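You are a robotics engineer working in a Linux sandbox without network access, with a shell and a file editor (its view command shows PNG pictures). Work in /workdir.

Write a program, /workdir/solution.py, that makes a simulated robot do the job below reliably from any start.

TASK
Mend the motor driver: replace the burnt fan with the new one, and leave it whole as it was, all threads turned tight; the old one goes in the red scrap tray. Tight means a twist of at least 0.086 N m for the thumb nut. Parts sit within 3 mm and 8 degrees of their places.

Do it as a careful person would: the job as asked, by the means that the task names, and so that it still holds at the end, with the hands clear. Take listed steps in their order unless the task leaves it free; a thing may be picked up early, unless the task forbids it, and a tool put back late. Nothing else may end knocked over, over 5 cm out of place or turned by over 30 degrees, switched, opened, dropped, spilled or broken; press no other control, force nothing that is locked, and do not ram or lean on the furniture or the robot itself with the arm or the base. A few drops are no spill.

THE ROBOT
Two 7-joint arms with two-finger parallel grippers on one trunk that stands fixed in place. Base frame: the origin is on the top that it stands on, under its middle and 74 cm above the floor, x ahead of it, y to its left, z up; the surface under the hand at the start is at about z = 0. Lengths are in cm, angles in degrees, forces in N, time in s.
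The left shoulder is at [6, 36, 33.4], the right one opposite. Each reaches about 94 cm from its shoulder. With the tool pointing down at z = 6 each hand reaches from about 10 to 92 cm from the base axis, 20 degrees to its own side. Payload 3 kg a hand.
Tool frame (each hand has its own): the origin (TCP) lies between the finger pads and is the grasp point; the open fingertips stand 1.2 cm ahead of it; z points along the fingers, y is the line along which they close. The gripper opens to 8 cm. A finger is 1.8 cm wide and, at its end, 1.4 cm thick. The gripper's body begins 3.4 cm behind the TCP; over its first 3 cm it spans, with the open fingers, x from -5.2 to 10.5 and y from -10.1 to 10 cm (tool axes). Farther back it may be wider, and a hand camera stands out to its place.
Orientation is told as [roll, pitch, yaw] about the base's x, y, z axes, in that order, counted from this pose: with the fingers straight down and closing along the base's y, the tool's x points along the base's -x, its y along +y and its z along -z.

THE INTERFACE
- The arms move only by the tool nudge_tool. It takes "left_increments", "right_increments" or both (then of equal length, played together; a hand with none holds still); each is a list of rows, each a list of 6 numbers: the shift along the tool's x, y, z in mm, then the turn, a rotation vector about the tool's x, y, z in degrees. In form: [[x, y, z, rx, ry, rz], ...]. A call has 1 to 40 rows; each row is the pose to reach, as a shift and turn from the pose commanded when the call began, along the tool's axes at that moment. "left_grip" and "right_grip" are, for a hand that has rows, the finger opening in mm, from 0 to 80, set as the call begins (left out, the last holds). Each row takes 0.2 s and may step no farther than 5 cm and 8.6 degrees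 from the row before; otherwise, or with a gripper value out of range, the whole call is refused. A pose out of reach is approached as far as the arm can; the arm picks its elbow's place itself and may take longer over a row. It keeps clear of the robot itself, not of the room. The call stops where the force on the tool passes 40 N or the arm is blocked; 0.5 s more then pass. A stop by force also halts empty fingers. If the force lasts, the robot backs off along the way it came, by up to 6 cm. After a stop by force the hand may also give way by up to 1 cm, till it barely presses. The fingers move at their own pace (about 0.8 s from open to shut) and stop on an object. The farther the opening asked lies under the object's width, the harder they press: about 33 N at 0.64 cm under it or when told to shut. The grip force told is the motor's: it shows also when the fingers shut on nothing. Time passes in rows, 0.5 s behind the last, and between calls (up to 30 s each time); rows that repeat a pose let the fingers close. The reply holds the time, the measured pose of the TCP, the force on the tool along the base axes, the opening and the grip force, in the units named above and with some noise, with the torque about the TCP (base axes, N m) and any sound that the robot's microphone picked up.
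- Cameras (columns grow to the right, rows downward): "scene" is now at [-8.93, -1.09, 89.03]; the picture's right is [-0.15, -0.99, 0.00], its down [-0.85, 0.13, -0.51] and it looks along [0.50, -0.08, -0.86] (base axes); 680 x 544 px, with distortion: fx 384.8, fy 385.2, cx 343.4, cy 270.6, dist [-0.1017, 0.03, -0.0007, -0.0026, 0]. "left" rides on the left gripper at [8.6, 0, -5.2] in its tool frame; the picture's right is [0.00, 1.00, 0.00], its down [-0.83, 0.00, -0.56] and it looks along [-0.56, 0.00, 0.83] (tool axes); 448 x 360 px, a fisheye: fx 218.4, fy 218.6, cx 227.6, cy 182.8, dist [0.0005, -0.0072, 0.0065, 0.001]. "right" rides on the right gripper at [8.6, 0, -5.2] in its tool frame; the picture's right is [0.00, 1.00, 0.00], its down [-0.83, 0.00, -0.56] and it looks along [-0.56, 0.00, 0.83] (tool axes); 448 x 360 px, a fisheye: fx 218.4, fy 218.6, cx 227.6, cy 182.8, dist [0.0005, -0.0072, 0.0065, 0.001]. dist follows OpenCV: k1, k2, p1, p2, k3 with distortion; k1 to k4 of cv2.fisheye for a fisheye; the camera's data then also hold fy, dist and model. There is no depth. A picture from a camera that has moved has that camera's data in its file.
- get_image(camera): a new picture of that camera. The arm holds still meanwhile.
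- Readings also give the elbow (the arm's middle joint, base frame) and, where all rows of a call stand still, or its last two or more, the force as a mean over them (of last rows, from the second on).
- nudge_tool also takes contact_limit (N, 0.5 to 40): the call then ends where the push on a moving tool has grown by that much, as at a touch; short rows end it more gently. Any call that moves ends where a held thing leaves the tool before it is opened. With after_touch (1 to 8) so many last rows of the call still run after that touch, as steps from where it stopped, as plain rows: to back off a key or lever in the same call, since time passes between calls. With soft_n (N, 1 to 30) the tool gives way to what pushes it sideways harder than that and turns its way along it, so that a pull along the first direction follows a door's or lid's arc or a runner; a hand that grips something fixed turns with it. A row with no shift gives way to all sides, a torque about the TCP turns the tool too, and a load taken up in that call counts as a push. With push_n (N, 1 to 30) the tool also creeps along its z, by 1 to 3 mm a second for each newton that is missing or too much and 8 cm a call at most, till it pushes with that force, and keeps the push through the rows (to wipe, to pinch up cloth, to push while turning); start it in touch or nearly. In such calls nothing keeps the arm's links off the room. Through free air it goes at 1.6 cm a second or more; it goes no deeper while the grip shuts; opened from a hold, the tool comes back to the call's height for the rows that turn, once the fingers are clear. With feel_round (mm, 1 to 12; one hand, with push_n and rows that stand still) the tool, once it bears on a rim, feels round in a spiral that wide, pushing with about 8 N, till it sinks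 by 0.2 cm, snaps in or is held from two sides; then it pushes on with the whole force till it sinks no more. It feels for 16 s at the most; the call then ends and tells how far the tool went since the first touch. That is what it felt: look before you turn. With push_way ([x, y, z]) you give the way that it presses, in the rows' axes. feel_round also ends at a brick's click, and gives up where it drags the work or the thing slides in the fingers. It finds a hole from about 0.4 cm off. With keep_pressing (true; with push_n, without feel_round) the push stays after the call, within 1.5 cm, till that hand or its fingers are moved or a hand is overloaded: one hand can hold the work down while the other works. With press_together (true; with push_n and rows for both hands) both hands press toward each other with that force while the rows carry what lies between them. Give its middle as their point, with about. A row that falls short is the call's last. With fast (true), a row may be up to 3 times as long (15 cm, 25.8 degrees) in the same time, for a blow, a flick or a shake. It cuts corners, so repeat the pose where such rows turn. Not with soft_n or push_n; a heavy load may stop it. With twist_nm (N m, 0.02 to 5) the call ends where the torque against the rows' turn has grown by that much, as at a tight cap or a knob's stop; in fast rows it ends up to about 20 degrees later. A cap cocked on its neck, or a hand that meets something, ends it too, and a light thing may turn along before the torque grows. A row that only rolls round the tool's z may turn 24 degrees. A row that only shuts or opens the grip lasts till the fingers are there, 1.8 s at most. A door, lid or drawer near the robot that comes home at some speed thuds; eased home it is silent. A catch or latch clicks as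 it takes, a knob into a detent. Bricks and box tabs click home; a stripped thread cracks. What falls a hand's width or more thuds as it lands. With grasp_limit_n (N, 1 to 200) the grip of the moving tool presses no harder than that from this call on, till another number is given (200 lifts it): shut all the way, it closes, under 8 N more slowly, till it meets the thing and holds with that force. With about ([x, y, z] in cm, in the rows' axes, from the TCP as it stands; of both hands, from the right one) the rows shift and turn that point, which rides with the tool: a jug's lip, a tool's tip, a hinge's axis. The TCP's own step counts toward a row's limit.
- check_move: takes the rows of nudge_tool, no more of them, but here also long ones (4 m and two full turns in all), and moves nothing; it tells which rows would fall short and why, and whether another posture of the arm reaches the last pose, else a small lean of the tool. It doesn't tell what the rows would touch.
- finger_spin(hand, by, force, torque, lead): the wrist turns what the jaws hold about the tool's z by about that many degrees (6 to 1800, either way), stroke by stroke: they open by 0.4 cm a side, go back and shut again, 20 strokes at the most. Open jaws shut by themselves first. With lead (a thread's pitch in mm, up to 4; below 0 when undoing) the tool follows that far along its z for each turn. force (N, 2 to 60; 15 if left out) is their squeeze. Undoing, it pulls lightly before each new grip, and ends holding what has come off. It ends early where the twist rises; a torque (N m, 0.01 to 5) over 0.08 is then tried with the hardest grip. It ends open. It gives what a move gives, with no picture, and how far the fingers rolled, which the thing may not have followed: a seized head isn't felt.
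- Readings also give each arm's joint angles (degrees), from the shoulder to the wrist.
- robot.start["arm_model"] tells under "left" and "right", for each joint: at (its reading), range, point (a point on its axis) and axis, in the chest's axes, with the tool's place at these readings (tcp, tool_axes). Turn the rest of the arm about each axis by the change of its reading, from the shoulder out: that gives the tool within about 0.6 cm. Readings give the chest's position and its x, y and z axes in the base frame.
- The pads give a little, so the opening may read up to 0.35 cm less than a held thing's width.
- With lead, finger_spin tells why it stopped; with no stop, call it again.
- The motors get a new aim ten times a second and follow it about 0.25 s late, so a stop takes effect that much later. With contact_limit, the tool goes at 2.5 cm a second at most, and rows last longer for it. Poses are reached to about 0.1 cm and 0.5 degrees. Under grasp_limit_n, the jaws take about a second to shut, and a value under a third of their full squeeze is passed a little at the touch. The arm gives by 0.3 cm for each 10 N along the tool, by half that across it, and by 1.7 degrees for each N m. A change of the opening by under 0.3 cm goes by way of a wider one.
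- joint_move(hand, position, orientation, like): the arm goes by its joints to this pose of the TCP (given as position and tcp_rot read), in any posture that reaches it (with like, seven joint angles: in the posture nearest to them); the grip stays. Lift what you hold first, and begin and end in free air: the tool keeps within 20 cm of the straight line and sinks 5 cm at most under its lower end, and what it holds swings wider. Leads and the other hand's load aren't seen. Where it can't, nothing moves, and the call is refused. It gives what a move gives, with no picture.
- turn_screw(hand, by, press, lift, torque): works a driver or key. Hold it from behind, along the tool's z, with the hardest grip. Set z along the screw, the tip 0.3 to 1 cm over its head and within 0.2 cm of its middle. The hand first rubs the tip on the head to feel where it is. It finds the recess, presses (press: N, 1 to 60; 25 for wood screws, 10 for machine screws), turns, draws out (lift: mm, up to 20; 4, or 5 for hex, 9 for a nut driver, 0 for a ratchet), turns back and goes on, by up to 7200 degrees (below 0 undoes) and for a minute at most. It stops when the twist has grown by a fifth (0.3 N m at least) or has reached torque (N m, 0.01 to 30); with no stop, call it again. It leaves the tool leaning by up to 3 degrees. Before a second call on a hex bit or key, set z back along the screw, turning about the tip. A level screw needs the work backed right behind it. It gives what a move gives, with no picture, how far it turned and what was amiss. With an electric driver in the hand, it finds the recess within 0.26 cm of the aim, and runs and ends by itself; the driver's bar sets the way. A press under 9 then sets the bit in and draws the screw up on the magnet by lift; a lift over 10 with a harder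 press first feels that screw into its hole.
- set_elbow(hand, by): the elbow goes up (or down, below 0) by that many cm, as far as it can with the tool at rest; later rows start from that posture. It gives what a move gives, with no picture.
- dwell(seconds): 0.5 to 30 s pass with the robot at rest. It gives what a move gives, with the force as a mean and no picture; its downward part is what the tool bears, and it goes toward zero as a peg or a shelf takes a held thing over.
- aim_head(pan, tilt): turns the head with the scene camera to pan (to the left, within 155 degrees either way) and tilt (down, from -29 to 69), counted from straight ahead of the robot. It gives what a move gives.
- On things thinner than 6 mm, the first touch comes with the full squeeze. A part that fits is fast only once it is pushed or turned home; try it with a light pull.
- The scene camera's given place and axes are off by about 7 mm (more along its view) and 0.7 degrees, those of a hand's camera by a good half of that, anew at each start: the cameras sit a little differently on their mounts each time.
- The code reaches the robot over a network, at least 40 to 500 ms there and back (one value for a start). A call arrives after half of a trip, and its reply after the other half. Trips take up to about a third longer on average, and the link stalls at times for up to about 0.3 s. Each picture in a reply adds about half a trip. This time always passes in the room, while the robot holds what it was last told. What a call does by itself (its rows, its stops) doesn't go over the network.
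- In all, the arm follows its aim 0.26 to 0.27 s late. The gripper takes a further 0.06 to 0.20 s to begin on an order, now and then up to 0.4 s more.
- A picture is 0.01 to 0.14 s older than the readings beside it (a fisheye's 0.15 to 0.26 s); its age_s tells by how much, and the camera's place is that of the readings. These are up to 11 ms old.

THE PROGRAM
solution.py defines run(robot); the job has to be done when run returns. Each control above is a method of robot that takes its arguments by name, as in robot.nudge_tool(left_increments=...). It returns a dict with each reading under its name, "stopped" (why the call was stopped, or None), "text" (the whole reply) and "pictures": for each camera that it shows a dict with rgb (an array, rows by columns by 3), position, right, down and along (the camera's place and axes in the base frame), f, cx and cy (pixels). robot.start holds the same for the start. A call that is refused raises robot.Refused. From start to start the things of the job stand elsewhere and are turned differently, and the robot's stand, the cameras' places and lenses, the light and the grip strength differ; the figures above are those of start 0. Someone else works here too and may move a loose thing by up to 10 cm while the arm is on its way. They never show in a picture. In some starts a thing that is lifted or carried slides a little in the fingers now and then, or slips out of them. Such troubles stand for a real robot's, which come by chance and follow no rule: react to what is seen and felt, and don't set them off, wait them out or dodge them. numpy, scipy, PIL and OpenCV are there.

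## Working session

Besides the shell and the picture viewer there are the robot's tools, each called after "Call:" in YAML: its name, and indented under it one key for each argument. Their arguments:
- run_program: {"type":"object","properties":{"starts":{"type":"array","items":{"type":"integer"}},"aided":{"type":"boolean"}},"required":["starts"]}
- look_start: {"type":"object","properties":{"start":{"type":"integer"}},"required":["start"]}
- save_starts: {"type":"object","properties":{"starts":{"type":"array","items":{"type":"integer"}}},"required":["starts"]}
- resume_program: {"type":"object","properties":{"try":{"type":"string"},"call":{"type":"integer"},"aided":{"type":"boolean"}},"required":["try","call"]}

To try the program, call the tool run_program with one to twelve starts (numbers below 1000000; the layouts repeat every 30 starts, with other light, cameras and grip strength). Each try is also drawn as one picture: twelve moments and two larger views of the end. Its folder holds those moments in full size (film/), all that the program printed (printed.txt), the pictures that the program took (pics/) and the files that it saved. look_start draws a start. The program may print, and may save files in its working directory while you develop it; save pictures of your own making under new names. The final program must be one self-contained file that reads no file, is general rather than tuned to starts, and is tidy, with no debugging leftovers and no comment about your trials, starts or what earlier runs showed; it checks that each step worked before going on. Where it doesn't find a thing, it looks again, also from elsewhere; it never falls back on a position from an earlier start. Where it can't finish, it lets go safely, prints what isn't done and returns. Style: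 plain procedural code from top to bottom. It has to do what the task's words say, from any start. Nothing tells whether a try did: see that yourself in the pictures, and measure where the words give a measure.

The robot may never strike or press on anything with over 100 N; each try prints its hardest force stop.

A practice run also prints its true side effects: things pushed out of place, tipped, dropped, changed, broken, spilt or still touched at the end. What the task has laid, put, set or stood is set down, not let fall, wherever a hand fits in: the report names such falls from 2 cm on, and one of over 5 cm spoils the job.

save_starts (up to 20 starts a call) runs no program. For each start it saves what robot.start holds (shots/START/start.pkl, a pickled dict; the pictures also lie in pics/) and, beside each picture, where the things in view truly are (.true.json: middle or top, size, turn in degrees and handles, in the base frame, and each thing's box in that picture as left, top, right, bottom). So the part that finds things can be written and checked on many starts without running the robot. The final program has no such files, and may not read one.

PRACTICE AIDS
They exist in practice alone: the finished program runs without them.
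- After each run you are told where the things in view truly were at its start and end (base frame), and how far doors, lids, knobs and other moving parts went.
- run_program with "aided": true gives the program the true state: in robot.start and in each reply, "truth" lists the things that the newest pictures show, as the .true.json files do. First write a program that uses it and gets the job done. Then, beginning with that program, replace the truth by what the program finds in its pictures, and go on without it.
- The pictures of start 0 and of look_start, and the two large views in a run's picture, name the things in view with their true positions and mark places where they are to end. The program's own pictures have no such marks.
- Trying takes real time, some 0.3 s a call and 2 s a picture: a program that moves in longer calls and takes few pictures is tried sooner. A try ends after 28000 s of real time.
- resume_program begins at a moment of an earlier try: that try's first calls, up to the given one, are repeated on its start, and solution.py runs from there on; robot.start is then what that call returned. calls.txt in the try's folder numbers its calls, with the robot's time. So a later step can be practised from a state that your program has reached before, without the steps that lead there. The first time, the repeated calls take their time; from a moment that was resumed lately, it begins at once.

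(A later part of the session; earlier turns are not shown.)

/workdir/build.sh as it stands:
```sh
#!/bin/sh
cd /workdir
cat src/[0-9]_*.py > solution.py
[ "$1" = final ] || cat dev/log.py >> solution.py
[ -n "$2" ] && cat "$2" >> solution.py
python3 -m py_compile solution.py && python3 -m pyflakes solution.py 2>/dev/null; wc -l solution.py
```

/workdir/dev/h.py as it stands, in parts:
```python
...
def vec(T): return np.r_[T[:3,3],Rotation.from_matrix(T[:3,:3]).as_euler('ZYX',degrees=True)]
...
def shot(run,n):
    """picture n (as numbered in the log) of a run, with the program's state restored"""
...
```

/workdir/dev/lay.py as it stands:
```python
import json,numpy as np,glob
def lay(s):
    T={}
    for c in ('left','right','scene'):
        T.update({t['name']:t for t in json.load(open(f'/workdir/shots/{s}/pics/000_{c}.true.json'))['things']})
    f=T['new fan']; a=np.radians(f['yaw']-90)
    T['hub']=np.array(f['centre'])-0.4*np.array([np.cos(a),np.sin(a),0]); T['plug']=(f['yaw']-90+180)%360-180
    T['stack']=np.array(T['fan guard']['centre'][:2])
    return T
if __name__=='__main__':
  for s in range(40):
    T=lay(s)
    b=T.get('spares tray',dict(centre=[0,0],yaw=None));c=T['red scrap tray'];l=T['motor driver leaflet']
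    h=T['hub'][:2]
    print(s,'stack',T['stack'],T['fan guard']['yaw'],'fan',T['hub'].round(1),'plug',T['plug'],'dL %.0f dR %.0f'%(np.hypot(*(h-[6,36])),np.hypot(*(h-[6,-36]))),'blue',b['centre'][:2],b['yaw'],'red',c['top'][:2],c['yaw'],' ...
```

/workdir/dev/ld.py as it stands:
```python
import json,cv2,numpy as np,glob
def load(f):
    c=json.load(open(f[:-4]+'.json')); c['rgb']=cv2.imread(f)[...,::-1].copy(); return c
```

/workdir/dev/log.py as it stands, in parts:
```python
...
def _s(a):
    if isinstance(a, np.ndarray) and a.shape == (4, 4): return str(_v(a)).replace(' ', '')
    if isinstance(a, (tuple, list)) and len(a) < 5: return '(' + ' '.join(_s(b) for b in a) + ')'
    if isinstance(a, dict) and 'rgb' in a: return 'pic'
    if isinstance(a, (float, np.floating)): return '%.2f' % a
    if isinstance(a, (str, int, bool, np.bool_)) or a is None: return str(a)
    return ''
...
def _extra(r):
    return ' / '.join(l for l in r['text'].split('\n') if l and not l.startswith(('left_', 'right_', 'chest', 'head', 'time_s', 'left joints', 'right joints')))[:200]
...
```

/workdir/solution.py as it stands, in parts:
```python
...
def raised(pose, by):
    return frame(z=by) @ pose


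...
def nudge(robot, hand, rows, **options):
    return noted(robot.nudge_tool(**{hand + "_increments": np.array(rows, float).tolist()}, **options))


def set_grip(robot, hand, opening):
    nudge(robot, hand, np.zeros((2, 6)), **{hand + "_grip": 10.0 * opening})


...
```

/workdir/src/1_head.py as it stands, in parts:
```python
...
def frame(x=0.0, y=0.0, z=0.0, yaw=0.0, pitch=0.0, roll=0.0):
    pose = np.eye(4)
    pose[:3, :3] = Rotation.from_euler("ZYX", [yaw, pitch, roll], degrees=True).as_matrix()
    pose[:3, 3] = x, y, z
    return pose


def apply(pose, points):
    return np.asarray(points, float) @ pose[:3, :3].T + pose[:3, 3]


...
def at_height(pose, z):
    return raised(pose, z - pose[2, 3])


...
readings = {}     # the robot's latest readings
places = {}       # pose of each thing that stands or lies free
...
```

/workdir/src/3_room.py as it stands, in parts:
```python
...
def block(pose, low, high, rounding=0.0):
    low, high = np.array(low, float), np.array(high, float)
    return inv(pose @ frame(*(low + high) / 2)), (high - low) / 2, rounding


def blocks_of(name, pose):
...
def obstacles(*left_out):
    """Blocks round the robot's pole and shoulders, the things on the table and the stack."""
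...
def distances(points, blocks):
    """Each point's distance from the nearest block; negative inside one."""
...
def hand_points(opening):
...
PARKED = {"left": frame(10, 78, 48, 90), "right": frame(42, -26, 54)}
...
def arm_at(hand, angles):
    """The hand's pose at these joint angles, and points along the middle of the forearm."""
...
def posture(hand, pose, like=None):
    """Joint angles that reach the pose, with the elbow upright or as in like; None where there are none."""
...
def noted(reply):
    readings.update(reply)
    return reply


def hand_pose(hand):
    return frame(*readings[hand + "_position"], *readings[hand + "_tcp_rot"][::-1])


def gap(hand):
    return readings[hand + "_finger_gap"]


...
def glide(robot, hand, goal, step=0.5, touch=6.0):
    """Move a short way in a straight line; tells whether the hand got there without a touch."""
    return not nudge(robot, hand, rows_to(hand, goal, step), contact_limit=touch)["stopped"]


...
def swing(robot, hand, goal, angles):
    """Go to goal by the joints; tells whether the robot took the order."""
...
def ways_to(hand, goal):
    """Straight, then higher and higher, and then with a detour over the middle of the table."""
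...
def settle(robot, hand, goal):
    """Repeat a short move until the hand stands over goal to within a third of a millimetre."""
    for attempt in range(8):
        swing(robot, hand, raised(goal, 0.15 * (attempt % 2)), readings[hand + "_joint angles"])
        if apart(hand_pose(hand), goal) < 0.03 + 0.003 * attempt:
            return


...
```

```bash
cd /workdir && tail -12 runs/017_start2/calls.txt | cut -c1-300; ls runs/017_start2 runs/017_start2/pics | head -40; cat dev/t5.py; python3 - <<'E'
import pickle
s=pickle.load(open('/workdir/shots/0/start.pkl','rb'))
print(s['arm_model']['left'])
E
```

```text
25 45.6 s joint_move
26 46.6 s dwell
27 46.7 s get_image
28 48.1 s nudge_tool
29 49.3 s joint_move
30 50.2 s joint_move
31 51.9 s nudge_tool
32 127.3 s finger_spin
33 201.1 s finger_spin
34 231.7 s finger_spin
35 233.5 s nudge_tool
36 264.5 s nudge_tool
runs/017_start2:
calls.txt
film
film.png
log.pkl
pics
printed.txt
solution.py

runs/017_start2/pics:
000_left.json
000_left.png
000_right.json
000_right.png
000_scene.json
000_scene.png
008_left.json
008_left.png
012_left.json
012_left.png
015_left.json
015_left.png
019_left.json
019_left.png
022_left.json
022_left.png
026_left.json
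026_left.png
029_left.json
029_left.png
033_left.json
033_left.png
exec(open('dev/h.py').read())
for s in range(int(sys.argv[1]),int(sys.argv[2])):
    st=pickle.load(open(f'shots/{s}/start.pkl','rb')); readings.update(st); places.clear(); held.clear(); mounted[:]=['burnt fan']; L=lay(s)
    p=prepared(st['pictures']['scene'],given_place(st['pictures']['scene'])); t=time.time()
    miss=survey(p,["driver", "leaflet", "scrap tray", "spares tray"])
    fan=spotted(p,'new fan',table_spots(0.4),0.4); t=time.time()-t
    err=frame(*(L['stack']-places['driver'][:2,3]))
    places.update({n:err@T for n,T in places.items()})
    out='%d %s plug %s t%.0f'%(s,miss,None if fan is None else (round(wrapped(yaw_of(fan)+180-L['plug'])),round(norm((err@fan)[:3,3]-L['hub']+[0,0,1]),1)),t)
    places['new fan']=frame(*(L['hub']-[0,0,1]),L['plug']+180); mounted.clear()
    t=time.time()
    try:
        h,g,o=best_grip('new fan',[]); out+=' %s grip %s open %.1f room %.1f'%(h,vec(g).round(1),o,grip_room('new fan',places['new fan'],g,o,obstacles('new fan')))
        held.update(name='new fan',hand=h,pose=inv(g),width=5)
        if not fit_to_mount():
            T=places.pop('new fan')@g; readings[h+'_position']=T[:3,3]; readings[h+'_tcp_rot']=vec(T)[3:][::-1]
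            out+=' rest %s'%vec(resting_place('new fan',[]))[[0,1,3]].round()
    except Setback as e: out+=str(e)
    print(out,'t%.0f'%(time.time()-t),flush=True)
{'at': [23.2, 6.0, 6.5, 117.83, -0.81, 56.21, 30.12], 'range': [[-164.0, 164.0], [-99.0, 99.0], [-164.0, 164.0], [6.0, 174.0], [-164.0, 164.0], [-33.0, 179.0], [-209.0, 119.0]], 'point': [[6.0, 36.0, 0.0], [6.0, 36.0, 0.0], [9.04, 34.7, 31.43], [16.16, 30.63, 30.57], [47.79, 12.42, 16.07], [47.79, 12.42, 16.07], [55.41, 8.0, 5.37]], 'axis': [[0.0, 0.0, -1.0], [0.3939, 0.9192, 0.0], [-0.0961, 0.0412, -0.9945], [0.4949, 0.8689, -0.0118], [-0.7189, 0.417, 0.5561], [0.5017, 0.865, -0.0001], [0.0001, 0.0, 1.0]], 'slides': [False, False, False, False, False, False, False], 'tcp': [55.41, 8.0, -4.63], 'tool_axes': [[-1.0, 0.0, 0.0001], [0.0, 1.0, 0.0], [-0.0001, 0.0, -1.0]]}
```

```bash
cd /workdir && cat > /tmp/t.py <<'E'
exec(open('/workdir/dev/h.py').read())
pic=shot('017_start7',27)
print({k:np.round(vec(v),1).tolist() for k,v in places.items()})
readings['right_position']=[42,-26,54]; readings['right_tcp_rot']=[0,0,0]
readings['left_joint angles']=posture('left',hand_pose('left')); print(np.round(readings['left_joint angles']))
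readings['left_finger_gap']=6
goal=PARKED['left']; print(posture('left',goal))
for way in list(ways_to('left',goal))[:8]:
    print([np.round(vec(w)).tolist() for w in way])
    b=readings['left_joint angles']
    for pose in way:
        e=posture('left',pose)
        if e is None: print('  none'); break
        pf=[arm_at('left',a) for a in np.linspace(b,e,20)]
        blocks = obstacles() + [block(hand_pose('right'), (-10, -9, 0), (5, 9, 32), 3)]
        print('  room',np.round([distances(apply(p,hand_points(6)),blocks).min() for p,f in pf]))
        print('  fore',np.round([distances(f,blocks_of('leaflet',places['leaflet'])).min() for p,f in pf]))
        b=e
E
python3 /tmp/t.py
```

```text
{'driver': [27.0, 6.3, -0.0, -0.3, 0.0, -0.0], 'leaflet': [39.6, 15.5, -0.0, -2.4, -0.0, 0.0], 'scrap tray': [28.4, -22.1, 0.0, 23.1, -0.0, -0.0], 'spares tray': [20.8, 33.8, -0.0, -0.5, -0.0, 0.0], 'new fan': [20.0, 21.9, -0.0, 179.4, 0.0, -0.0], 'near nut': [24.1, -3.9, -0.0, 92.9, 0.0, -0.0], 'far nut': [34.0, -2.0, -0.0, 0.4, -0.0, -0.0], 'guard': [20.1, -10.1, -0.0, -0.7, 0.0, -0.0], 'filter': [40.0, -18.0, -0.0, -0.5, 0.0, -0.0], 'burnt fan': [28.4, -22.1, 0.4, -6.9, -0.0, -0.0]}
[ 69.  28.   0. 111.  -0.  41.  62.]
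[-84.58314678 -24.80076586   0.         122.30404177   0.00348572  82.49303021   5.42116601]
[[10.0, 78.0, 48.0, 90.0, 0.0, 0.0]]
  room [ 8.  7.  2. -1. -2.  0.  2.  4.  6.  8. 11. 15. 21. 27. 31. 30. 29. 28. 27. 26.]
  fore [28. 22. 18. 16. 16. 18. 20. 22. 24. 26. 29. 34. 39. 44. 49. 53. 56. 59. 61. 63.]
[[28.0, -22.0, 15.0, -7.0, -0.0, 0.0], [10.0, 78.0, 48.0, 90.0, 0.0, 0.0]]
  room [8. 8. 8. 8. 8. 8. 8. 8. 8. 8. 8. 8. 8. 8. 8. 8. 8. 8. 8. 8.]
  fore [28. 28. 28. 28. 28. 28. 28. 28. 28. 28. 28. 28. 28. 28. 28. 28. 28. 28. 29. 29.]
  room [ 8.  6.  3. -1. -1.  2.  4.  5.  6.  9. 11. 16. 22. 27. 31. 30. 29. 28. 27. 26.]
  fore [29. 23. 19. 18. 18. 19. 21. 23. 25. 27. 30. 34. 39. 44. 49. 53. 57. 59. 61. 63.]
[[28.0, -22.0, 19.0, -7.0, -0.0, 0.0], [10.0, 78.0, 48.0, 90.0, 0.0, 0.0]]
  room [8. 8. 8. 8. 8. 8. 8. 8. 7. 7. 7. 7. 6. 6. 6. 5. 5. 5. 4. 4.]
  fore [28. 28. 28. 28. 28. 28. 29. 29. 29. 29. 29. 29. 29. 30. 30. 30. 30. 30. 30. 31.]
  room [ 4.  2.  0.  1. -1.  2.  4.  6.  7. 10. 13. 17. 22. 28. 31. 30. 29. 28. 27. 26.]
  fore [31. 25. 22. 21. 21. 22. 24. 25. 27. 29. 32. 36. 40. 45. 49. 53. 57. 59. 61. 63.]
[[28.0, -22.0, 25.0, -7.0, -0.0, 0.0], [10.0, 78.0, 48.0, 90.0, 0.0, 0.0]]
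  room [ 8.  8.  8.  8.  7.  7.  6.  6.  5.  4.  4.  3.  2.  2.  1.  1. -0. -1. -1. -2.]
  fore [28. 28. 28. 29. 29. 29. 29. 30. 30. 30. 31. 31. 31. 32. 32. 32. 33. 33. 33. 34.]
  room [-2. -4. -4.  3.  3.  5.  7.  8.  9. 12. 14. 19. 24. 29. 30. 29. 29. 28. 27. 26.]
  fore [34. 29. 26. 25. 26. 26. 28. 29. 30. 32. 34. 38. 42. 46. 50. 54. 57. 59. 61. 63.]
[[28.0, -22.0, 32.0, -7.0, -0.0, 0.0], [10.0, 78.0, 48.0, 90.0, 0.0, 0.0]]
  room [ 8.  8.  8.  7.  6.  5.  4.  3.  2.  1.  0. -1. -2. -3. -4. -5. -5. -5. -5. -5.]
  fore [28. 28. 29. 29. 30. 30. 30. 31. 31. 32. 32. 33. 33. 34. 35. 35. 36. 37. 37. 38.]
  room [-5. -8. -4.  3.  8.  9. 11. 12. 13. 14. 17. 21. 25. 30. 30. 29. 29. 28. 27. 26.]
  fore [38. 34. 32. 31. 31. 32. 32. 33. 34. 35. 37. 40. 44. 48. 51. 55. 58. 60. 61. 63.]
[[28.0, -22.0, 40.0, -7.0, -0.0, 0.0], [10.0, 78.0, 48.0, 90.0, 0.0, 0.0]]
  room [ 8.  8.  7.  6.  5.  3.  2.  0. -1. -2. -4. -5. -5. -5. -5. -5. -5. -5. -5. -5.]
  fore [28. 28. 29. 30. 30. 31. 31. 32. 33. 34. 35. 35. 36. 37. 38. 39. 40. 42. 43. 44.]
  room [-5. -8. -3. -1.  6. 15. 16. 17. 17. 18. 20. 23. 27. 31. 31. 30. 29. 28. 27. 26.]
  fore [44. 40. 38. 37. 37. 37. 38. 38. 39. 39. 41. 43. 46. 49. 53. 56. 58. 60. 62. 63.]
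[[28.0, -22.0, 15.0, -7.0, -0.0, 0.0], [26.0, 0.0, 15.0, -7.0, 0.0, 0.0], [10.0, 78.0, 48.0, 90.0, 0.0, 0.0]]
  room [8. 8. 8. 8. 8. 8. 8. 8. 8. 8. 8. 8. 8. 8. 8. 8. 8. 8. 8. 8.]
  fore [28. 28. 28. 28. 28. 28. 28. 28. 28. 28. 28. 28. 28. 28. 28. 28. 28. 28. 29. 29.]
  room [8. 8. 8. 8. 8. 7. 7. 7. 7. 7. 7. 8. 8. 8. 7. 6. 5. 5. 4. 4.]
  fore [29. 28. 28. 28. 28. 28. 28. 28. 28. 28. 29. 29. 29. 29. 30. 30. 30. 30. 31. 31.]
  room [ 4.  6.  7.  4.  2. -1. -1. -1. -0.  3.  8. 13. 19. 25. 26. 26. 26. 26. 26. 26.]
  fore [31. 28. 26. 24. 22. 22. 22. 23. 24. 27. 30. 34. 38. 43. 48. 52. 56. 59. 61. 63.]
[[28.0, -22.0, 15.0, -7.0, -0.0, 0.0], [26.0, 0.0, 15.0, 90.0, 0.0, 0.0], [10.0, 78.0, 48.0, 90.0, 0.0, 0.0]]
  room [8. 8. 8. 8. 8. 8. 8. 8. 8. 8. 8. 8. 8. 8. 8. 8. 8. 8. 8. 8.]
  fore [28. 28. 28. 28. 28. 28. 28. 28. 28. 28. 28. 28. 28. 28. 28. 28. 28. 28. 29. 29.]
  none
```

```bash
cd /workdir && cat > dev/x_spin.py <<'E'


def run(robot):
    import pickle
    noted(pickle.load(open('/workdir/shots/2/start.pkl', 'rb')))
    noted(robot.dwell(seconds=0.5))
    def show(tag):
        print('%6.0f' % readings['time_s'], tag, _s(hand_pose('left')), readings['left_joint angles'], readings['left_elbow'], gap('left'), _extra(readings), flush=True)
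    show('begin')
    nut = frame(30.09, -6.69, 10.2)
    for yaw, bys in ((-110, (-180, -360)), (-20, (180, 360)), (-200, (-360,)), (-110, (360,)), (0, (-180, -180, 180, 180))):
        glide(robot, 'left', at_height(hand_pose('left'), 12.5), touch=15)
        goal = nut @ frame(yaw=yaw)
        swing(robot, 'left', at_height(goal, 12.5), posture('left', at_height(goal, 12.5)))
        settle(robot, 'left', at_height(goal, 12))
        glide(robot, 'left', goal, 0.3, 4)
        show('start at %d' % yaw)
        for by in bys:
            noted(robot.finger_spin(hand='left', by=by, lead=np.copysign(0.7, by), force=35 if by < 0 else 20, **({'torque': 0.12} if by > 0 else {})))
            show('  by %d' % by)
    print('\n'.join([' ' * 100] * 32))
E
./build.sh dev dev/x_spin.py
```

```text
1325 solution.py
```

Call:
resume_program:
  try: "017_start2"
  call: 31
  aided: true

```text
start 2: the program ran to its end; ended at 228 s after 34 calls; force stops 0; side effects: none; picture: runs/018_start2/film.png
truly, at the start (base frame, cm): new fan middle [33.5, 7.7, 1.0], turned -178.0 degrees; dust filter middle [32.1, -8.7, 7.4], turned -90.0 degrees; fan guard middle [32.1, -8.7, 8.3], turned -90.0 degrees; thumb nut middle [30.1, -6.7, 9.5], turned -90.0 degrees; thumb nut middle [34.1, -10.7, 9.5], turned -90.0 degrees; burnt fan middle [31.7, -8.7, 6.0], turned -90.0 degrees; red scrap tray top [32.5, -30.7, 0.4], turned -97.0 degrees; motor driver leaflet middle [56.5, -17.9, 13.3], turned -83.0 degrees; scrap tray middle [32.5, -30.7, 1.5], turned -97.0 degrees; new fan rotor middle [33.5, 7.3, 1.0], turned to -0.0 degrees (shut 0.0, open 360.0); spares tray middle [32.1, 20.3, 0.7], turned -114.0 degrees; motor driver middle [31.0, -6.2, 4.8],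 turned -90.0 degrees
truly, at the end (base frame, cm): new fan middle [33.5, 7.8, 1.0], turned -180.0 degrees; dust filter middle [34.7, -5.5, 7.4], turned -96.0 degrees; fan guard middle [34.7, -5.5, 8.3], turned -96.0 degrees; thumb nut middle [36.5, -7.7, 9.5], turned -96.0 degrees; burnt fan middle [34.4, -5.5, 6.0], turned -96.0 degrees; red scrap tray top [32.5, -30.7, 0.4], turned -97.0 degrees; motor driver middle [33.9, -2.9, 4.8], turned -96.0 degrees; new fan rotor middle [33.5, 7.4, 1.0], turned to 0.7 degrees (shut 0.0, open 360.0); scrap tray middle [32.5, -30.7, 1.5], turned -97.0 degrees; motor driver leaflet middle [56.5, -17.9, 13.3], turned -83.0 degrees; spares tray middle [32.1, 20.3, 0.7], turned -114.0 degrees
truly, parts that move: new fan rotor turns from 0 (shut) to 360 (open) degrees: -0 at the start, -0 to 0.7 on the way, 0.7 at the end
```

```bash
cd /workdir; grep -v '^ *$' runs/018_start2/printed.txt | cut -c1-240
```

```text
    53 begin [30.12,-6.67,10.07,-0.1,0.1,0.0] [57.0, 15.0, 3.3, 139.3, -1.7, 25.8, 61.6] [14.19, 22.19, 61.84] 3.22 
    55  glide left [30.12,-6.67,12.5,-0.1,0.1,0.0] touch=15 -> True at [30.09,-6.65,12.67,-0.1,0.1,0.0] gap 3.22 F[-0.2, 0.0, 0.1] T-0.01 
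    60  settle left [30.09,-6.69,12.0,-110.0,0.0,0.0] -> None at [30.1,-6.68,12.01,-110.1,0.0,0.0] gap 3.22 F[-0.2, -0.2, -0.3] T-0.01 
    62  glide left [30.09,-6.69,10.2,-110.0,0.0,0.0] 0.30 4 -> True at [30.05,-6.65,10.15,-110.1,0.0,0.0] gap 3.22 F[0.3, -0.9, -0.1] T0.0 
    62 start at -110 [30.05,-6.65,10.15,-110.1,0.0,0.0] [57.2, 14.8, 3.2, 139.5, -1.8, 25.7, -48.2] [14.21, 22.25, 61.99] 3.22 
    73   by -180 [30.08,-6.7,10.2,70.1,-0.2,-0.2] [90.8, 17.0, -28.0, 138.8, 17.0, 27.1, 118.7] [9.8, 19.69, 61.57] 3.15 fingers rolled: -180.0 / strokes: 2
   106   by -360 [30.09,-6.59,10.19,70.0,-0.3,0.0] [95.6, 17.9, -32.6, 138.7, 20.4, 27.8, 116.1] [8.65, 19.77, 61.24] 3.15 fingers rolled: -360.0 / strokes: 3
   107  glide left [30.09,-6.59,12.5,70.0,-0.3,0.0] touch=15 -> True at [30.18,-6.49,12.51,70.0,-0.2,-0.0] gap 3.15 F[0.5, 0.4, -0.9] T0.03 
   112  settle left [30.09,-6.69,12.0,-20.0,0.0,0.0] -> None at [30.11,-6.69,12.13,-20.0,-0.2,-0.2] gap 3.15 F[0.5, -0.7, 0.4] T-0.04 
   114  glide left [30.09,-6.69,10.2,-20.0,0.0,0.0] 0.30 4 -> True at [30.12,-6.69,10.22,-20.0,0.1,0.2] gap 3.15 F[0.2, 0.1, -0.2] T0.01 
   114 start at -20 [30.12,-6.69,10.22,-20.0,0.1,0.2] [59.5, 14.8, 1.0, 139.2, -0.7, 26.2, 41.1] [14.01, 22.07, 61.58] 3.15 
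   122   by 180 [30.01,-6.66,10.18,159.9,-0.1,-0.1] [18.2, 19.7, 39.3, 138.3, -26.3, 28.9, -120.8] [20.18, 25.75, 60.94] 3.16 fingers rolled: 180.0 / strokes: 2
   150   by 360 [30.09,-6.68,10.14,160.0,0.0,-0.5] [13.7, 21.5, 43.6, 137.6, -30.8, 30.4, -117.4] [21.61, 26.2, 60.84] 3.12 fingers rolled: 360.0 / strokes: 4
   152  glide left [30.09,-6.68,12.5,160.0,0.0,-0.5] touch=15 -> True at [30.13,-6.59,12.52,160.1,0.0,-0.5] gap 3.12 F[0.4, 0.1, -0.7] T0.01 
   155  settle left [30.09,-6.69,12.0,160.0,0.0,0.0] -> None at [30.1,-6.7,11.99,160.2,0.0,-0.1] gap 3.12 F[0.8, 0.7, 0.3] T0.0 
   157  glide left [30.09,-6.69,10.2,160.0,0.0,0.0] 0.30 4 -> True at [30.09,-6.66,10.25,159.7,-0.1,-0.1] gap 3.12 F[-0.2, 0.0, 0.0] T0.0 
   157 start at -200 [30.09,-6.66,10.25,159.7,-0.1,-0.1] [61.0, 14.7, -0.4, 139.4, 0.1, 26.1, -139.7] [13.75, 22.05, 61.84] 3.12 
   182   by -360 [30.06,-6.65,10.3,-20.5,0.0,-0.2] [80.9, 15.5, -18.9, 139.3, 11.5, 26.3, 31.8] [11.51, 20.71, 61.66] 3.12 fingers rolled: -360.0 / strokes: 3
   183  glide left [30.06,-6.65,12.5,-20.5,0.0,-0.2] touch=15 -> True at [30.09,-6.7,12.61,-20.5,0.0,-0.2] gap 3.12 F[-0.5, 0.2, -0.5] T0.01 
   187  settle left [30.09,-6.69,12.0,-110.0,0.0,0.0] -> None at [30.09,-6.71,12.0,-109.7,0.2,0.0] gap 3.12 F[0.0, -1.2, -0.1] T-0.01 
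   189  glide left [30.09,-6.69,10.2,-110.0,0.0,0.0] 0.30 4 -> True at [30.16,-6.69,10.21,-110.2,-0.3,0.0] gap 3.12 F[0.8, -0.3, 1.0] T0.0 
   189 start at -110 [30.16,-6.69,10.21,-110.2,-0.3,0.0] [58.6, 14.8, 1.8, 139.4, -0.4, 25.7, -49.6] [14.19, 22.23, 62.01] 3.12 
   208   by 360 [29.92,-6.63,10.15,69.3,0.2,0.0] [4.6, 25.4, 52.0, 137.4, -38.9, 32.3, -202.8] [23.37, 27.98, 59.92] 3.16 fingers rolled: 360.0 / strokes: 3
   210  glide left [29.92,-6.63,12.5,69.3,0.2,0.0] touch=15 -> True at [29.95,-6.54,12.37,69.3,0.2,0.0] gap 3.16 F[0.1, 0.2, -0.7] T-0.04 
   217  settle left [30.09,-6.69,12.0,0.0,0.0,0.0] -> None at [30.11,-6.71,11.97,-0.3,0.1,0.3] gap 3.16 F[0.3, 0.8, 0.7] T0.0 
   219  glide left [30.09,-6.69,10.2,0.0,0.0,0.0] 0.30 4 -> True at [30.09,-6.67,10.17,0.2,0.0,-0.2] gap 3.16 F[-0.1, -0.4, -0.7] T-0.02 
   219 start at 0 [30.09,-6.67,10.17,0.2,0.0,-0.2] [57.9, 14.8, 2.5, 139.5, -1.3, 25.6, 61.6] [14.33, 21.96, 61.86] 3.16 
   222   by -180 [30.08,-6.67,10.17,0.2,0.0,-0.2] [57.9, 14.8, 2.5, 139.5, -1.3, 25.6, 61.6] [14.33, 21.96, 61.86] 0.04 fingers rolled: 0.0 / strokes: 0 / stopped: the jaws are shut, and hold nothing
   224   by -180 [30.08,-6.67,10.17,0.2,0.0,-0.2] [57.9, 14.8, 2.5, 139.5, -1.3, 25.6, 61.6] [14.33, 21.96, 61.86] 0.04 fingers rolled: 0.0 / strokes: 0 / stopped: the jaws are shut, and hold nothing
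   226   by 180 [30.08,-6.67,10.17,0.2,0.0,-0.2] [57.9, 14.8, 2.5, 139.5, -1.3, 25.6, 61.6] [14.33, 21.96, 61.86] 0.04 fingers rolled: 0.0 / strokes: 0 / stopped: the jaws are shut, and hold nothing
   228   by 180 [30.08,-6.67,10.17,0.2,0.0,-0.2] [57.9, 14.8, 2.5, 139.5, -1.3, 25.6, 61.6] [14.33, 21.96, 61.86] 0.04 fingers rolled: 0.0 / strokes: 0 / stopped: the jaws are shut, and hold nothing
```

```bash
cd /workdir; ls -l --time-style=full-iso dev/x_spin.py runs/018_start2/{printed.txt,film.png} runs/017_start0/{printed.txt,solution.py}; cat > dev/x_spin.py <<'E'


def run(robot):
    import pickle
    noted(pickle.load(open('/workdir/shots/2/start.pkl', 'rb')))
    noted(robot.dwell(seconds=0.5))
    def show(tag):
        print('%6.0f' % readings['time_s'], tag, _s(hand_pose('left')), readings['left_joint angles'], gap('left'), readings['left_ft_force'], readings['left_ft_torque'], _extra(readings), flush=True)
    def roll(by, **k):
        nudge(robot, 'left', np.outer(np.arange(1, 9) / 8, [0, 0, 0, 0, 0, by]), **k)
    def hold(tag):
        noted(robot.dwell(seconds=1.5)); show(tag)
    nut = frame(30.09, -6.69, 10.2)
    glide(robot, 'left', at_height(hand_pose('left'), 13), touch=15)
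    goal = nut @ frame(yaw=180)
    swing(robot, 'left', at_height(goal, 13), posture('left', at_height(goal, 13)))
    settle(robot, 'left', at_height(goal, 12))
    glide(robot, 'left', goal, 0.3, 4)
    set_grip(robot, 'left', 0); hold('gripped')
    for k in range(8):
        nudge(robot, 'left', [[0, 0, 0, 0, 0, -0.7]]); hold('undo step')
    set_grip(robot, 'left', 3.2)
    for k in range(15):
        noted(robot.finger_spin(hand='left', by=-180, lead=-0.7, force=35)); show('undo')
        if readings['stopped']: break
        roll(180); show('   back')
    else:
        set_grip(robot, 'left', 0); roll(-180)
    print(glide(robot, 'left', raised(hand_pose('left'), 1), 0.1, 3)); show('lifted')
    nudge(robot, 'left', np.zeros((8, 6)), push_n=4); show('pressed')
    for k in range(15):
        noted(robot.finger_spin(hand='left', by=180, lead=0.7, force=20, torque=0.12)); show('do')
        if readings['stopped']: break
        roll(-180); show('   back')
    hold('open')
    set_grip(robot, 'left', 0); hold('gripped')
    for k in range(12):
        nudge(robot, 'left', [[0, 0, 0, 0, 0, 0.7]]); hold('do step')
        if abs(readings['left_ft_torque'][2]) > 0.19: break
    set_grip(robot, 'left', 3.2); hold('open')
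    set_grip(robot, 'left', 0); hold('gripped')
    for k in range(10):
        nudge(robot, 'left', [[0, 0, 0, 0, 0, -0.7]]); hold('undo step')
    print(readings['text'])
    set_grip(robot, 'left', 3.2)
    print('\n'.join([' ' * 100] * 32))
E
./build.sh dev dev/x_spin.py
```

```text
-rw-r--r-- 1 agent agent    1083 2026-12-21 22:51:22.326518906 +0000 dev/x_spin.py
-rw-r--r-- 1 agent agent   39106 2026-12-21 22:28:57.442472555 +0000 runs/017_start0/printed.txt
-rw-r--r-- 1 agent agent   55543 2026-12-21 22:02:31.990417914 +0000 runs/017_start0/solution.py
-rw-r--r-- 1 agent agent 1273533 1970-01-01 00:00:00.000000000 +0000 runs/018_start2/film.png
-rw-r--r-- 1 agent agent    7793 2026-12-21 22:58:44.490534145 +0000 runs/018_start2/printed.txt
1350 solution.py
```

Call:
resume_program:
  try: "017_start2"
  call: 31
  aided: true

```text
start 2: the program ran to its end; ended at 334 s after 104 calls; force stops 0; side effects: none; picture: runs/019_start2/film.png
truly, at the start (base frame, cm): new fan middle [33.5, 7.7, 1.0], turned -178.0 degrees; dust filter middle [32.1, -8.7, 7.4], turned -90.0 degrees; fan guard middle [32.1, -8.7, 8.3], turned -90.0 degrees; thumb nut middle [30.1, -6.7, 9.5], turned -90.0 degrees; thumb nut middle [34.1, -10.7, 9.5], turned -90.0 degrees; burnt fan middle [31.7, -8.7, 6.0], turned -90.0 degrees; red scrap tray top [32.5, -30.7, 0.4], turned -97.0 degrees; motor driver leaflet middle [56.5, -17.9, 13.3], turned -83.0 degrees; scrap tray middle [32.5, -30.7, 1.5], turned -97.0 degrees; new fan rotor middle [33.5, 7.3, 1.0], turned to -0.0 degrees (shut 0.0, open 360.0); spares tray middle [32.1, 20.3, 0.7], turned -114.0 degrees; motor driver middle [31.0, -6.2, 4.8], turned -90.0 degrees
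truly, at the end (base frame, cm): new fan middle [33.5, 7.7, 1.0], turned -178.0 degrees; dust filter middle [32.0, -8.7, 7.4], turned -90.0 degrees; fan guard middle [32.0, -8.7, 8.3], turned -90.0 degrees; thumb nut middle [26.5, -6.5, 4.3], turned 70.0 degrees; thumb nut middle [34.0, -10.7, 9.5], turned -90.0 degrees; burnt fan middle [31.6, -8.7, 6.0], turned -90.0 degrees; red scrap tray top [32.5, -30.7, 0.4], turned -97.0 degrees; motor driver middle [30.9, -6.1, 4.8], turned -90.0 degrees; new fan rotor middle [33.5, 7.3, 1.0], turned to -0.0 degrees (shut 0.0, open 360.0); scrap tray middle [32.5, -30.7, 1.5], turned -97.0 degrees; motor driver leaflet middle [56.5, -17.9, 13.3], turned -83.0 degrees; spares tray middle [32.1, 20.3, 0.7], turned -114.0 degrees
truly, parts that move: new fan rotor turns from 0 (shut) to 360 (open) degrees: -0 at the start, -0 to -0 on the way, -0 at the end
```

```bash
cd /workdir; grep -v '^ *$' runs/019_start2/printed.txt | cut -c1-240
```

```text
    55  glide left [30.12,-6.67,13.0,-0.1,0.1,0.0] touch=15 -> True at [30.02,-6.73,13.27,-0.1,0.1,0.0] gap 3.22 F[-0.2, 0.0, 0.0] T-0.01 
    61  settle left [30.09,-6.69,12.0,180.0,0.0,0.0] -> None at [30.07,-6.7,12.04,-179.9,0.0,0.1] gap 3.22 F[-0.1, 0.3, -0.6] T-0.04 
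    63  glide left [30.09,-6.69,10.2,180.0,0.0,0.0] 0.30 4 -> True at [30.04,-6.58,10.14,-179.9,0.0,0.1] gap 3.22 F[0.9, -0.3, 0.4] T-0.01 
    64  set_grip left 0 -> None at [30.02,-6.67,10.14,-179.9,0.0,0.1] gap 1.94 F[-1.4, -2.5, -0.7] T-0.02 
    66 gripped [30.02,-6.67,10.14,-179.9,0.0,0.1] [57.0, 14.8, 3.4, 139.5, -1.8, 25.6, -118.0] 1.94 [-1.7, -2.7, 0.3] [-0.01, 0.0, 0.01] 
    69 undo step [30.02,-6.67,10.14,-179.5,0.0,0.1] [57.0, 14.8, 3.3, 139.5, -1.8, 25.6, -117.7] 1.94 [-1.4, -2.9, 0.0] [0.03, 0.01, 0.01] 
    72 undo step [30.02,-6.67,10.14,-178.9,0.0,0.1] [57.1, 14.8, 3.3, 139.5, -1.7, 25.6, -117.1] 1.94 [-1.8, -3.2, -0.2] [0.02, 0.02, -0.01] 
    75 undo step [30.02,-6.67,10.14,-178.2,0.0,0.1] [57.2, 14.8, 3.2, 139.5, -1.7, 25.6, -116.4] 1.94 [-0.2, -0.5, 0.1] [0.02, -0.02, -0.03] 
    77 undo step [30.02,-6.67,10.14,-177.2,0.0,0.1] [57.3, 14.8, 3.0, 139.5, -1.6, 25.7, -115.5] 1.94 [-0.2, 0.2, 0.4] [0.01, 0.01, -0.02] 
    80 undo step [30.02,-6.68,10.14,-176.8,0.0,0.1] [57.4, 14.8, 3.0, 139.5, -1.6, 25.7, -115.0] 1.94 [0.0, -1.4, -0.2] [0.01, 0.01, -0.01] 
    83 undo step [30.02,-6.68,10.14,-176.1,-0.1,0.0] [57.5, 14.8, 2.9, 139.5, -1.6, 25.7, -114.4] 1.94 [-4.6, 0.0, 1.6] [0.0, 0.0, -0.01] 
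    86 undo step [30.02,-6.68,10.14,-175.2,0.0,0.1] [57.6, 14.8, 2.8, 139.5, -1.5, 25.7, -113.6] 1.94 [-1.1, -2.7, -0.5] [0.04, 0.02, 0.01] 
    89 undo step [30.02,-6.68,10.14,-174.8,-0.1,0.0] [57.7, 14.8, 2.7, 139.4, -1.4, 25.8, -113.2] 1.94 [-3.7, -1.0, 0.3] [0.01, -0.04, -0.03] 
    90  set_grip left 3.20 -> None at [30.12,-6.64,10.16,-174.3,-0.1,0.0] gap 3.17 F[-0.2, -0.3, -0.4] T0.0 
   100 undo [30.1,-6.61,10.18,5.3,-0.1,0.1] [83.1, 15.9, -21.0, 139.2, 12.4, 26.5, 57.1] 3.17 [-0.2, 0.9, -0.1] [-0.02, 0.0, -0.04] fingers rolled: -180.0 / strokes: 2
   103    back [30.16,-6.7,10.2,-174.8,0.0,-0.3] [50.2, 15.2, 9.6, 139.0, -5.9, 26.5, -110.0] 3.17 [0.1, 0.9, 0.6] [0.01, 0.05, 0.0] 
   113 undo [30.03,-6.67,10.18,5.4,0.1,0.1] [75.8, 15.3, -14.2, 139.3, 8.6, 26.3, 59.8] 3.17 [-0.2, -0.4, -0.9] [0.04, -0.04, -0.03] fingers rolled: -180.0 / strokes: 2
   115    back [30.05,-6.67,10.23,-174.9,-0.1,0.1] [45.5, 15.1, 14.0, 139.4, -7.9, 26.0, -108.7] 3.17 [0.7, 0.4, 0.3] [-0.03, 0.06, 0.02] 
   126 undo [30.18,-6.65,10.27,5.4,-0.1,0.0] [72.0, 15.0, -10.7, 139.3, 6.2, 26.0, 61.4] 3.17 [-0.4, 0.2, 0.3] [-0.02, -0.01, -0.02] fingers rolled: -180.0 / strokes: 2
   128    back [30.29,-6.64,10.29,-174.8,0.3,0.1] [40.5, 15.5, 18.4, 139.2, -11.6, 26.2, -106.1] 3.17 [0.2, -0.3, -0.1] [0.03, 0.01, 0.01] 
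   139 undo [29.87,-6.67,10.29,5.8,-0.1,0.2] [67.5, 14.6, -6.2, 139.5, 3.2, 26.1, 64.4] 3.17 [0.5, 0.1, -0.2] [0.0, -0.01, 0.01] fingers rolled: -180.0 / strokes: 2
   141    back [29.86,-6.68,10.28,-174.5,0.1,-0.1] [36.8, 15.8, 22.4, 139.3, -13.6, 26.7, -103.9] 3.17 [0.5, -0.3, -0.6] [0.0, 0.04, -0.01] 
   151 undo [30.27,-6.64,10.3,5.9,-0.1,0.1] [64.3, 14.7, -3.7, 139.2, 1.8, 26.1, 65.0] 3.17 [0.1, -0.2, -1.2] [0.0, -0.01, -0.01] fingers rolled: -180.0 / strokes: 2
   154    back [30.27,-6.65,10.34,-174.3,0.4,0.0] [33.8, 16.3, 24.7, 139.0, -15.7, 26.9, -102.6] 3.17 [-1.1, 0.3, 0.6] [-0.01, 0.02, -0.01] 
   164 undo [29.83,-6.69,10.37,6.0,0.0,0.2] [61.7, 14.4, -0.8, 139.5, 0.3, 26.2, 66.6] 3.17 [-0.4, -0.3, 1.0] [-0.04, 0.0, 0.0] fingers rolled: -180.0 / strokes: 2
   166    back [29.85,-6.64,10.39,-174.2,0.0,-0.4] [31.6, 16.4, 27.2, 139.0, -16.6, 27.7, -101.4] 3.17 [0.4, 0.5, 0.1] [0.02, 0.01, 0.02] 
   177 undo [30.3,-6.61,10.39,6.4,0.0,0.2] [59.8, 14.6, 0.4, 139.2, -0.3, 26.4, 66.9] 3.17 [-0.4, 0.2, 0.1] [0.0, -0.02, 0.02] fingers rolled: -180.0 / strokes: 2
   180    back [30.37,-6.68,10.4,-174.4,-0.2,-0.4] [26.8, 17.5, 31.2, 138.3, -19.2, 28.4, -100.4] 3.17 [0.2, -0.1, -0.6] [0.02, -0.02, -0.01] 
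   190 undo [29.73,-6.69,10.43,6.7,0.1,0.0] [56.2, 14.3, 4.5, 139.7, -2.3, 26.1, 69.2] 3.17 [-0.3, -0.5, 0.1] [-0.01, 0.02, 0.0] fingers rolled: -180.0 / strokes: 2
   193    back [29.75,-6.65,10.48,-174.0,0.0,0.0] [23.4, 17.6, 34.9, 139.0, -21.7, 28.1, -97.6] 3.17 [0.4, 0.2, 0.0] [0.02, -0.01, 0.01] 
   203 undo [30.36,-6.6,10.49,7.1,-0.1,0.1] [53.7, 14.5, 6.1, 139.2, -3.7, 26.4, 70.1] 3.17 [-0.2, -0.1, 0.6] [0.03, -0.01, 0.0] fingers rolled: -180.0 / strokes: 2
   206    back [30.38,-6.6,10.51,-173.2,0.1,-0.1] [21.1, 18.4, 36.5, 138.3, -23.4, 28.7, -96.3] 3.17 [0.9, -0.3, -0.5] [-0.03, -0.02, 0.05] 
   217 undo [29.69,-6.7,10.52,7.2,0.1,0.1] [51.4, 14.3, 8.9, 139.7, -4.8, 26.4, 71.6] 3.17 [0.4, -0.7, -0.6] [-0.01, 0.01, 0.02] fingers rolled: -180.0 / strokes: 2
   219    back [29.67,-6.71,10.56,-173.0,0.2,-0.1] [19.4, 18.5, 38.8, 138.8, -24.8, 28.9, -94.3] 3.17 [0.6, 0.2, -0.2] [0.02, 0.03, -0.02] 
   230 undo [30.4,-6.59,10.58,7.4,0.0,-0.1] [49.9, 14.5, 9.6, 139.2, -5.3, 26.5, 71.4] 3.16 [-0.3, 0.3, 0.4] [0.02, 0.02, 0.01] fingers rolled: -180.0 / strokes: 2
   232    back [30.45,-6.57,10.62,-173.0,0.4,0.1] [17.9, 18.9, 39.3, 138.3, -25.8, 29.0, -94.4] 3.16 [-0.2, -0.6, 0.3] [-0.02, 0.01, 0.03] 
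   240 undo [29.6,-6.83,11.14,7.6,0.0,0.0] [48.8, 13.5, 11.6, 139.6, -6.0, 27.3, 73.0] 1.96 [-0.4, -0.3, 0.0] [0.02, 0.01, 0.01] fingers rolled: -180.0 / strokes: 2 / stopped: it has come off its thread and is still held
   243  glide left [29.6,-6.83,12.14,7.6,0.0,0.0] 0.10 3 -> True at [29.59,-6.66,12.24,7.6,-0.1,0.0] gap 1.96 F[-0.6, 0.6, -0.1] T0.01 
True
   243 lifted [29.59,-6.66,12.24,7.6,-0.1,0.0] [48.5, 11.7, 12.0, 140.0, -5.1, 28.7, 72.4] 1.96 [-0.6, 0.6, -0.1] [-0.01, 0.01, 0.01] 
   245 pressed [29.59,-6.72,10.96,7.6,0.0,0.1] [48.8, 13.7, 11.5, 139.7, -6.1, 27.0, 73.1] 1.96 [-0.6, 0.1, 0.1] [0.0, -0.03, -0.01] 
   253 do [29.78,-6.62,10.99,-172.2,0.0,-0.3] [15.6, 18.8, 42.4, 138.6, -25.8, 30.2, -93.0] 3.19 [0.4, -0.3, -0.3] [-0.02, 0.04, 0.02] fingers rolled: 180.0 / strokes: 2
   255    back [29.79,-6.69,10.97,7.9,0.2,-0.1] [46.5, 13.8, 13.5, 139.7, -6.6, 27.0, 73.4] 3.19 [0.8, 0.0, 0.5] [0.03, 0.02, -0.03] 
   258 do [29.78,-6.69,10.97,7.9,-0.1,0.2] [46.8, 13.9, 13.3, 139.5, -7.3, 27.3, 74.1] 0.03 [0.7, -0.3, -0.5] [0.01, 0.0, -0.02] fingers rolled: 0.0 / strokes: 0 / stopped: the jaws are shut, and hold nothing
   260 open [29.78,-6.69,10.98,7.9,-0.1,0.2] [46.8, 13.9, 13.3, 139.5, -7.3, 27.3, 74.1] 0.03 [-0.9, 0.7, 0.0] [0.02, -0.01, -0.04] 
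   261  set_grip left 0 -> None at [29.78,-6.69,10.97,7.9,-0.1,0.2] gap 0.03 F[-0.8, 0.4, -0.4] T0.0 
   264 gripped [29.78,-6.69,10.98,7.9,-0.1,0.2] [46.8, 13.9, 13.3, 139.5, -7.3, 27.3, 74.1] 0.03 [-0.7, -0.4, 0.3] [-0.02, -0.05, 0.01] 
   266 do step [29.77,-6.68,11.09,6.9,-0.1,0.2] [46.6, 13.7, 13.4, 139.5, -7.3, 27.5, 73.1] 0.03 [-0.3, -0.3, 0.1] [0.0, -0.01, -0.02] 
   269 do step [29.77,-6.68,11.09,6.4,-0.1,0.2] [46.5, 13.7, 13.5, 139.5, -7.4, 27.5, 72.6] 0.03 [-1.1, -0.2, 0.5] [0.0, 0.0, -0.03] 
   272 do step [29.77,-6.69,10.97,5.6,-0.1,0.2] [46.5, 13.9, 13.6, 139.5, -7.5, 27.3, 71.9] 0.03 [-0.2, 0.6, 0.4] [-0.02, 0.04, 0.01] 
   275 do step [29.73,-6.75,11.05,5.1,-0.1,0.2] [46.4, 13.8, 13.7, 139.5, -7.5, 27.5, 71.5] 0.03 [0.0, -0.3, 0.2] [-0.01, -0.02, 0.01] 
   278 do step [29.78,-6.67,10.96,4.2,-0.1,0.2] [46.2, 13.9, 13.8, 139.5, -7.6, 27.3, 70.7] 0.03 [-0.2, 0.7, 0.4] [0.01, 0.01, -0.02] 
   280 do step [29.82,-6.59,10.97,3.4,-0.1,0.2] [46.0, 13.9, 13.9, 139.6, -7.7, 27.3, 69.8] 0.03 [-0.9, 0.4, -0.5] [-0.03, 0.02, 0.02] 
   283 do step [29.81,-6.59,10.97,2.9,-0.1,0.2] [46.0, 13.9, 14.0, 139.6, -7.7, 27.3, 69.3] 0.03 [-0.1, -0.7, 0.1] [0.02, 0.02, 0.0] 
   286 do step [29.81,-6.61,10.9,2.1,-0.1,0.2] [45.9, 14.0, 14.1, 139.6, -7.8, 27.2, 68.6] 0.03 [1.0, 0.5, -0.3] [-0.01, 0.0, 0.01] 
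   289 do step [29.81,-6.61,10.89,1.6,-0.1,0.2] [45.8, 14.0, 14.1, 139.6, -7.9, 27.2, 68.1] 0.03 [0.2, 0.4, 0.5] [-0.01, 0.0, 0.01] 
   292 do step [29.8,-6.63,10.99,0.8,-0.1,0.2] [45.6, 13.8, 14.3, 139.6, -7.9, 27.3, 67.3] 0.03 [-0.5, -0.1, -0.4] [-0.01, 0.01, -0.01] 
   295 do step [29.79,-6.63,10.99,-0.1,-0.1,0.2] [45.5, 13.9, 14.4, 139.6, -7.9, 27.3, 66.5] 0.03 [0.0, -1.5, -0.8] [-0.03, -0.01, 0.01] 
   297 do step [29.79,-6.63,10.99,-0.6,-0.1,0.2] [45.4, 13.9, 14.5, 139.6, -8.0, 27.3, 66.1] 0.03 [0.0, 0.3, 0.2] [0.02, -0.04, 0.02] 
   299  set_grip left 3.20 -> None at [29.74,-6.7,11.0,-0.6,-0.1,0.2] gap 3.18 F[1.0, 0.3, -0.3] T0.0 
   301 open [29.74,-6.7,11.0,-0.6,-0.1,0.2] [45.5, 13.9, 14.5, 139.5, -8.0, 27.3, 66.2] 3.18 [-0.4, -0.5, 0.2] [-0.01, 0.05, 0.02] 
   302  set_grip left 0 -> None at [29.74,-6.7,11.0,-0.6,-0.1,0.2] gap 0.00 F[0.0, -0.2, 0.0] T0.0 
   304 gripped [29.74,-6.71,11.0,-0.6,-0.1,0.2] [45.5, 13.9, 14.5, 139.5, -8.0, 27.3, 66.2] 0.0 [0.4, 0.4, -0.5] [-0.01, 0.01, 0.0] 
   307 undo step [29.78,-6.62,11.0,-0.1,-0.1,0.2] [45.5, 13.9, 14.4, 139.6, -8.0, 27.3, 66.5] 0.0 [-0.3, -0.2, 1.3] [0.0, 0.03, 0.0] 
   310 undo step [29.64,-6.63,10.99,0.4,-0.1,0.2] [45.7, 13.8, 14.4, 139.7, -7.9, 27.3, 67.2] 0.0 [-0.1, 0.1, 0.2] [0.02, 0.01, 0.0] 
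   313 undo step [29.7,-6.69,10.97,1.4,-0.1,0.2] [45.8, 13.9, 14.3, 139.6, -7.8, 27.3, 68.1] 0.0 [-0.7, -0.3, 0.6] [-0.01, 0.0, 0.02] 
   316 undo step [29.7,-6.69,10.97,1.9,-0.1,0.2] [45.9, 13.9, 14.2, 139.6, -7.8, 27.3, 68.6] 0.0 [-0.3, -1.2, -0.7] [-0.01, -0.01, -0.03] 
   318 undo step [29.71,-6.69,10.97,2.8,-0.1,0.2] [46.0, 13.9, 14.1, 139.6, -7.7, 27.3, 69.4] 0.0 [-0.5, -0.3, -0.4] [0.02, 0.01, 0.01] 
   321 undo step [29.71,-6.69,10.96,3.3,-0.1,0.2] [46.1, 13.9, 14.0, 139.6, -7.7, 27.3, 69.8] 0.0 [0.4, 0.7, -0.1] [-0.01, 0.0, 0.01] 
   324 undo step [29.82,-6.7,10.96,4.1,-0.1,0.2] [46.2, 14.0, 13.8, 139.5, -7.6, 27.3, 70.5] 0.0 [0.3, -0.5, -0.8] [0.0, -0.03, 0.03] 
   327 undo step [29.81,-6.7,10.85,4.6,-0.1,0.2] [46.3, 14.1, 13.7, 139.5, -7.7, 27.2, 71.0] 0.0 [1.0, 0.6, 0.0] [0.01, 0.0, 0.02] 
   330 undo step [29.67,-6.73,10.95,5.6,-0.1,0.2] [46.5, 13.9, 13.6, 139.6, -7.5, 27.3, 72.1] 0.0 [-0.4, -0.4, -0.2] [0.04, -0.01, 0.02] 
   332 undo step [29.74,-6.64,10.95,6.1,-0.1,0.2] [46.5, 13.9, 13.5, 139.6, -7.5, 27.2, 72.4] 0.0 [0.3, -0.4, 0.4] [0.0, -0.03, -0.02] 
time_s: 332.4
left_position: [29.74, -6.64, 10.95]
left_tcp_rot: [0.2, -0.1, 6.1]
left_ft_force: [0.3, -0.4, 0.4]
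left_mean force: [-0.03, -0.04, 0.04]
left_ft_torque: [0.0, -0.03, -0.02]
left_finger_gap: 0.0
left_finger_force: 24.6
left_joint angles: [46.5, 13.9, 13.5, 139.6, -7.5, 27.2, 72.4]
left_elbow: [15.44, 23.51, 62.21]
right_position: [42.01, -26.04, 53.98]
right_tcp_rot: [0.0, 0.0, 0.0]
right_ft_force: [-0.3, 0.9, -0.2]
right_mean force: [-0.06, 0.19, 0.01]
right_ft_torque: [-0.01, 0.0, 0.0]
right_finger_gap: 7.98
right_finger_force: 0.1
right_joint angles: [15.4, -31.4, 0.0, 118.8, 0.0, 92.6, 15.4]
right_elbow: [-2.95, -38.26, 64.85]
chest position: [0.01, 0.01, 33.4]
chest axes: [[1.0, 0.0, 0.0], [0.0, 1.0, 0.0], [0.0, 0.0, 1.0]]
head pan, tilt: [-33.2, 66.0]
   334  set_grip left 3.20 -> None at [29.74,-6.64,10.95,6.1,-0.1,0.2] gap 3.22 F[0.4, -0.2, 0.3] T-0.04 
```

```bash
cd /workdir && cat > dev/x_spin.py <<'E'


def run(robot):
    import pickle
    noted(pickle.load(open('/workdir/shots/2/start.pkl', 'rb')))
    noted(robot.dwell(seconds=0.5))
    def show(tag):
        print('%6.0f' % readings['time_s'], tag, _s(hand_pose('left')), gap('left'), readings['left_finger_force'], readings['left_ft_force'], _extra(readings), flush=True)
    def hold(tag, n=4):
        t = [noted(robot.dwell(seconds=0.5))['left_ft_torque'][2] for _ in range(n)]; show(tag + ' T %.3f' % np.mean(t)); return np.mean(t)
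    def turn(by, **k):
        nudge(robot, 'left', [[0, 0, 0, 0, 0, by]], **k)
    def truth():
        print([(t['name'], t['centre'], t['yaw']) for t in robot.get_image(camera='left')['truth'] if 'centre' in t and t['name'] in ('thumb nut', 'fan guard')])
    truth()
    set_grip(robot, 'left', 0); hold('gripped')
    for k in range(8):
        turn(1.5)
        if abs(hold('do step')) > 0.15: break
    set_grip(robot, 'left', 3.2); truth(); set_grip(robot, 'left', 0); hold('gripped')
    for k in range(8):
        turn(-3); hold('undo step')
    nudge(robot, 'left', [[0, 0, 0, 0, 0, -20]]); hold('undone')
    truth()
    noted(robot.finger_spin(hand='left', by=180, lead=0.7, force=20, torque=0.12)); show('spin'); truth()
    set_grip(robot, 'left', 0); hold('gripped')
    for k in range(8):
        turn(1.5)
        if abs(hold('do step')) > 0.15: break
    set_grip(robot, 'left', 3.2); truth(); set_grip(robot, 'left', 0); hold('gripped')
    for k in range(6):
        turn(-3); hold('undo step')
    nudge(robot, 'left', [[0, 0, 0, 0, 0, -20]]); hold('undone')
    nudge(robot, 'left', np.outer(np.arange(1, 41) * 1.5, [0, 0, 0, 0, 0, 1]), twist_nm=0.12); show('twist'); hold('after'); hold('after')
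    set_grip(robot, 'left', 3.2); truth()
    print('\n'.join([' ' * 100] * 32))
E
./build.sh dev dev/x_spin.py
```

```text
1340 solution.py
```

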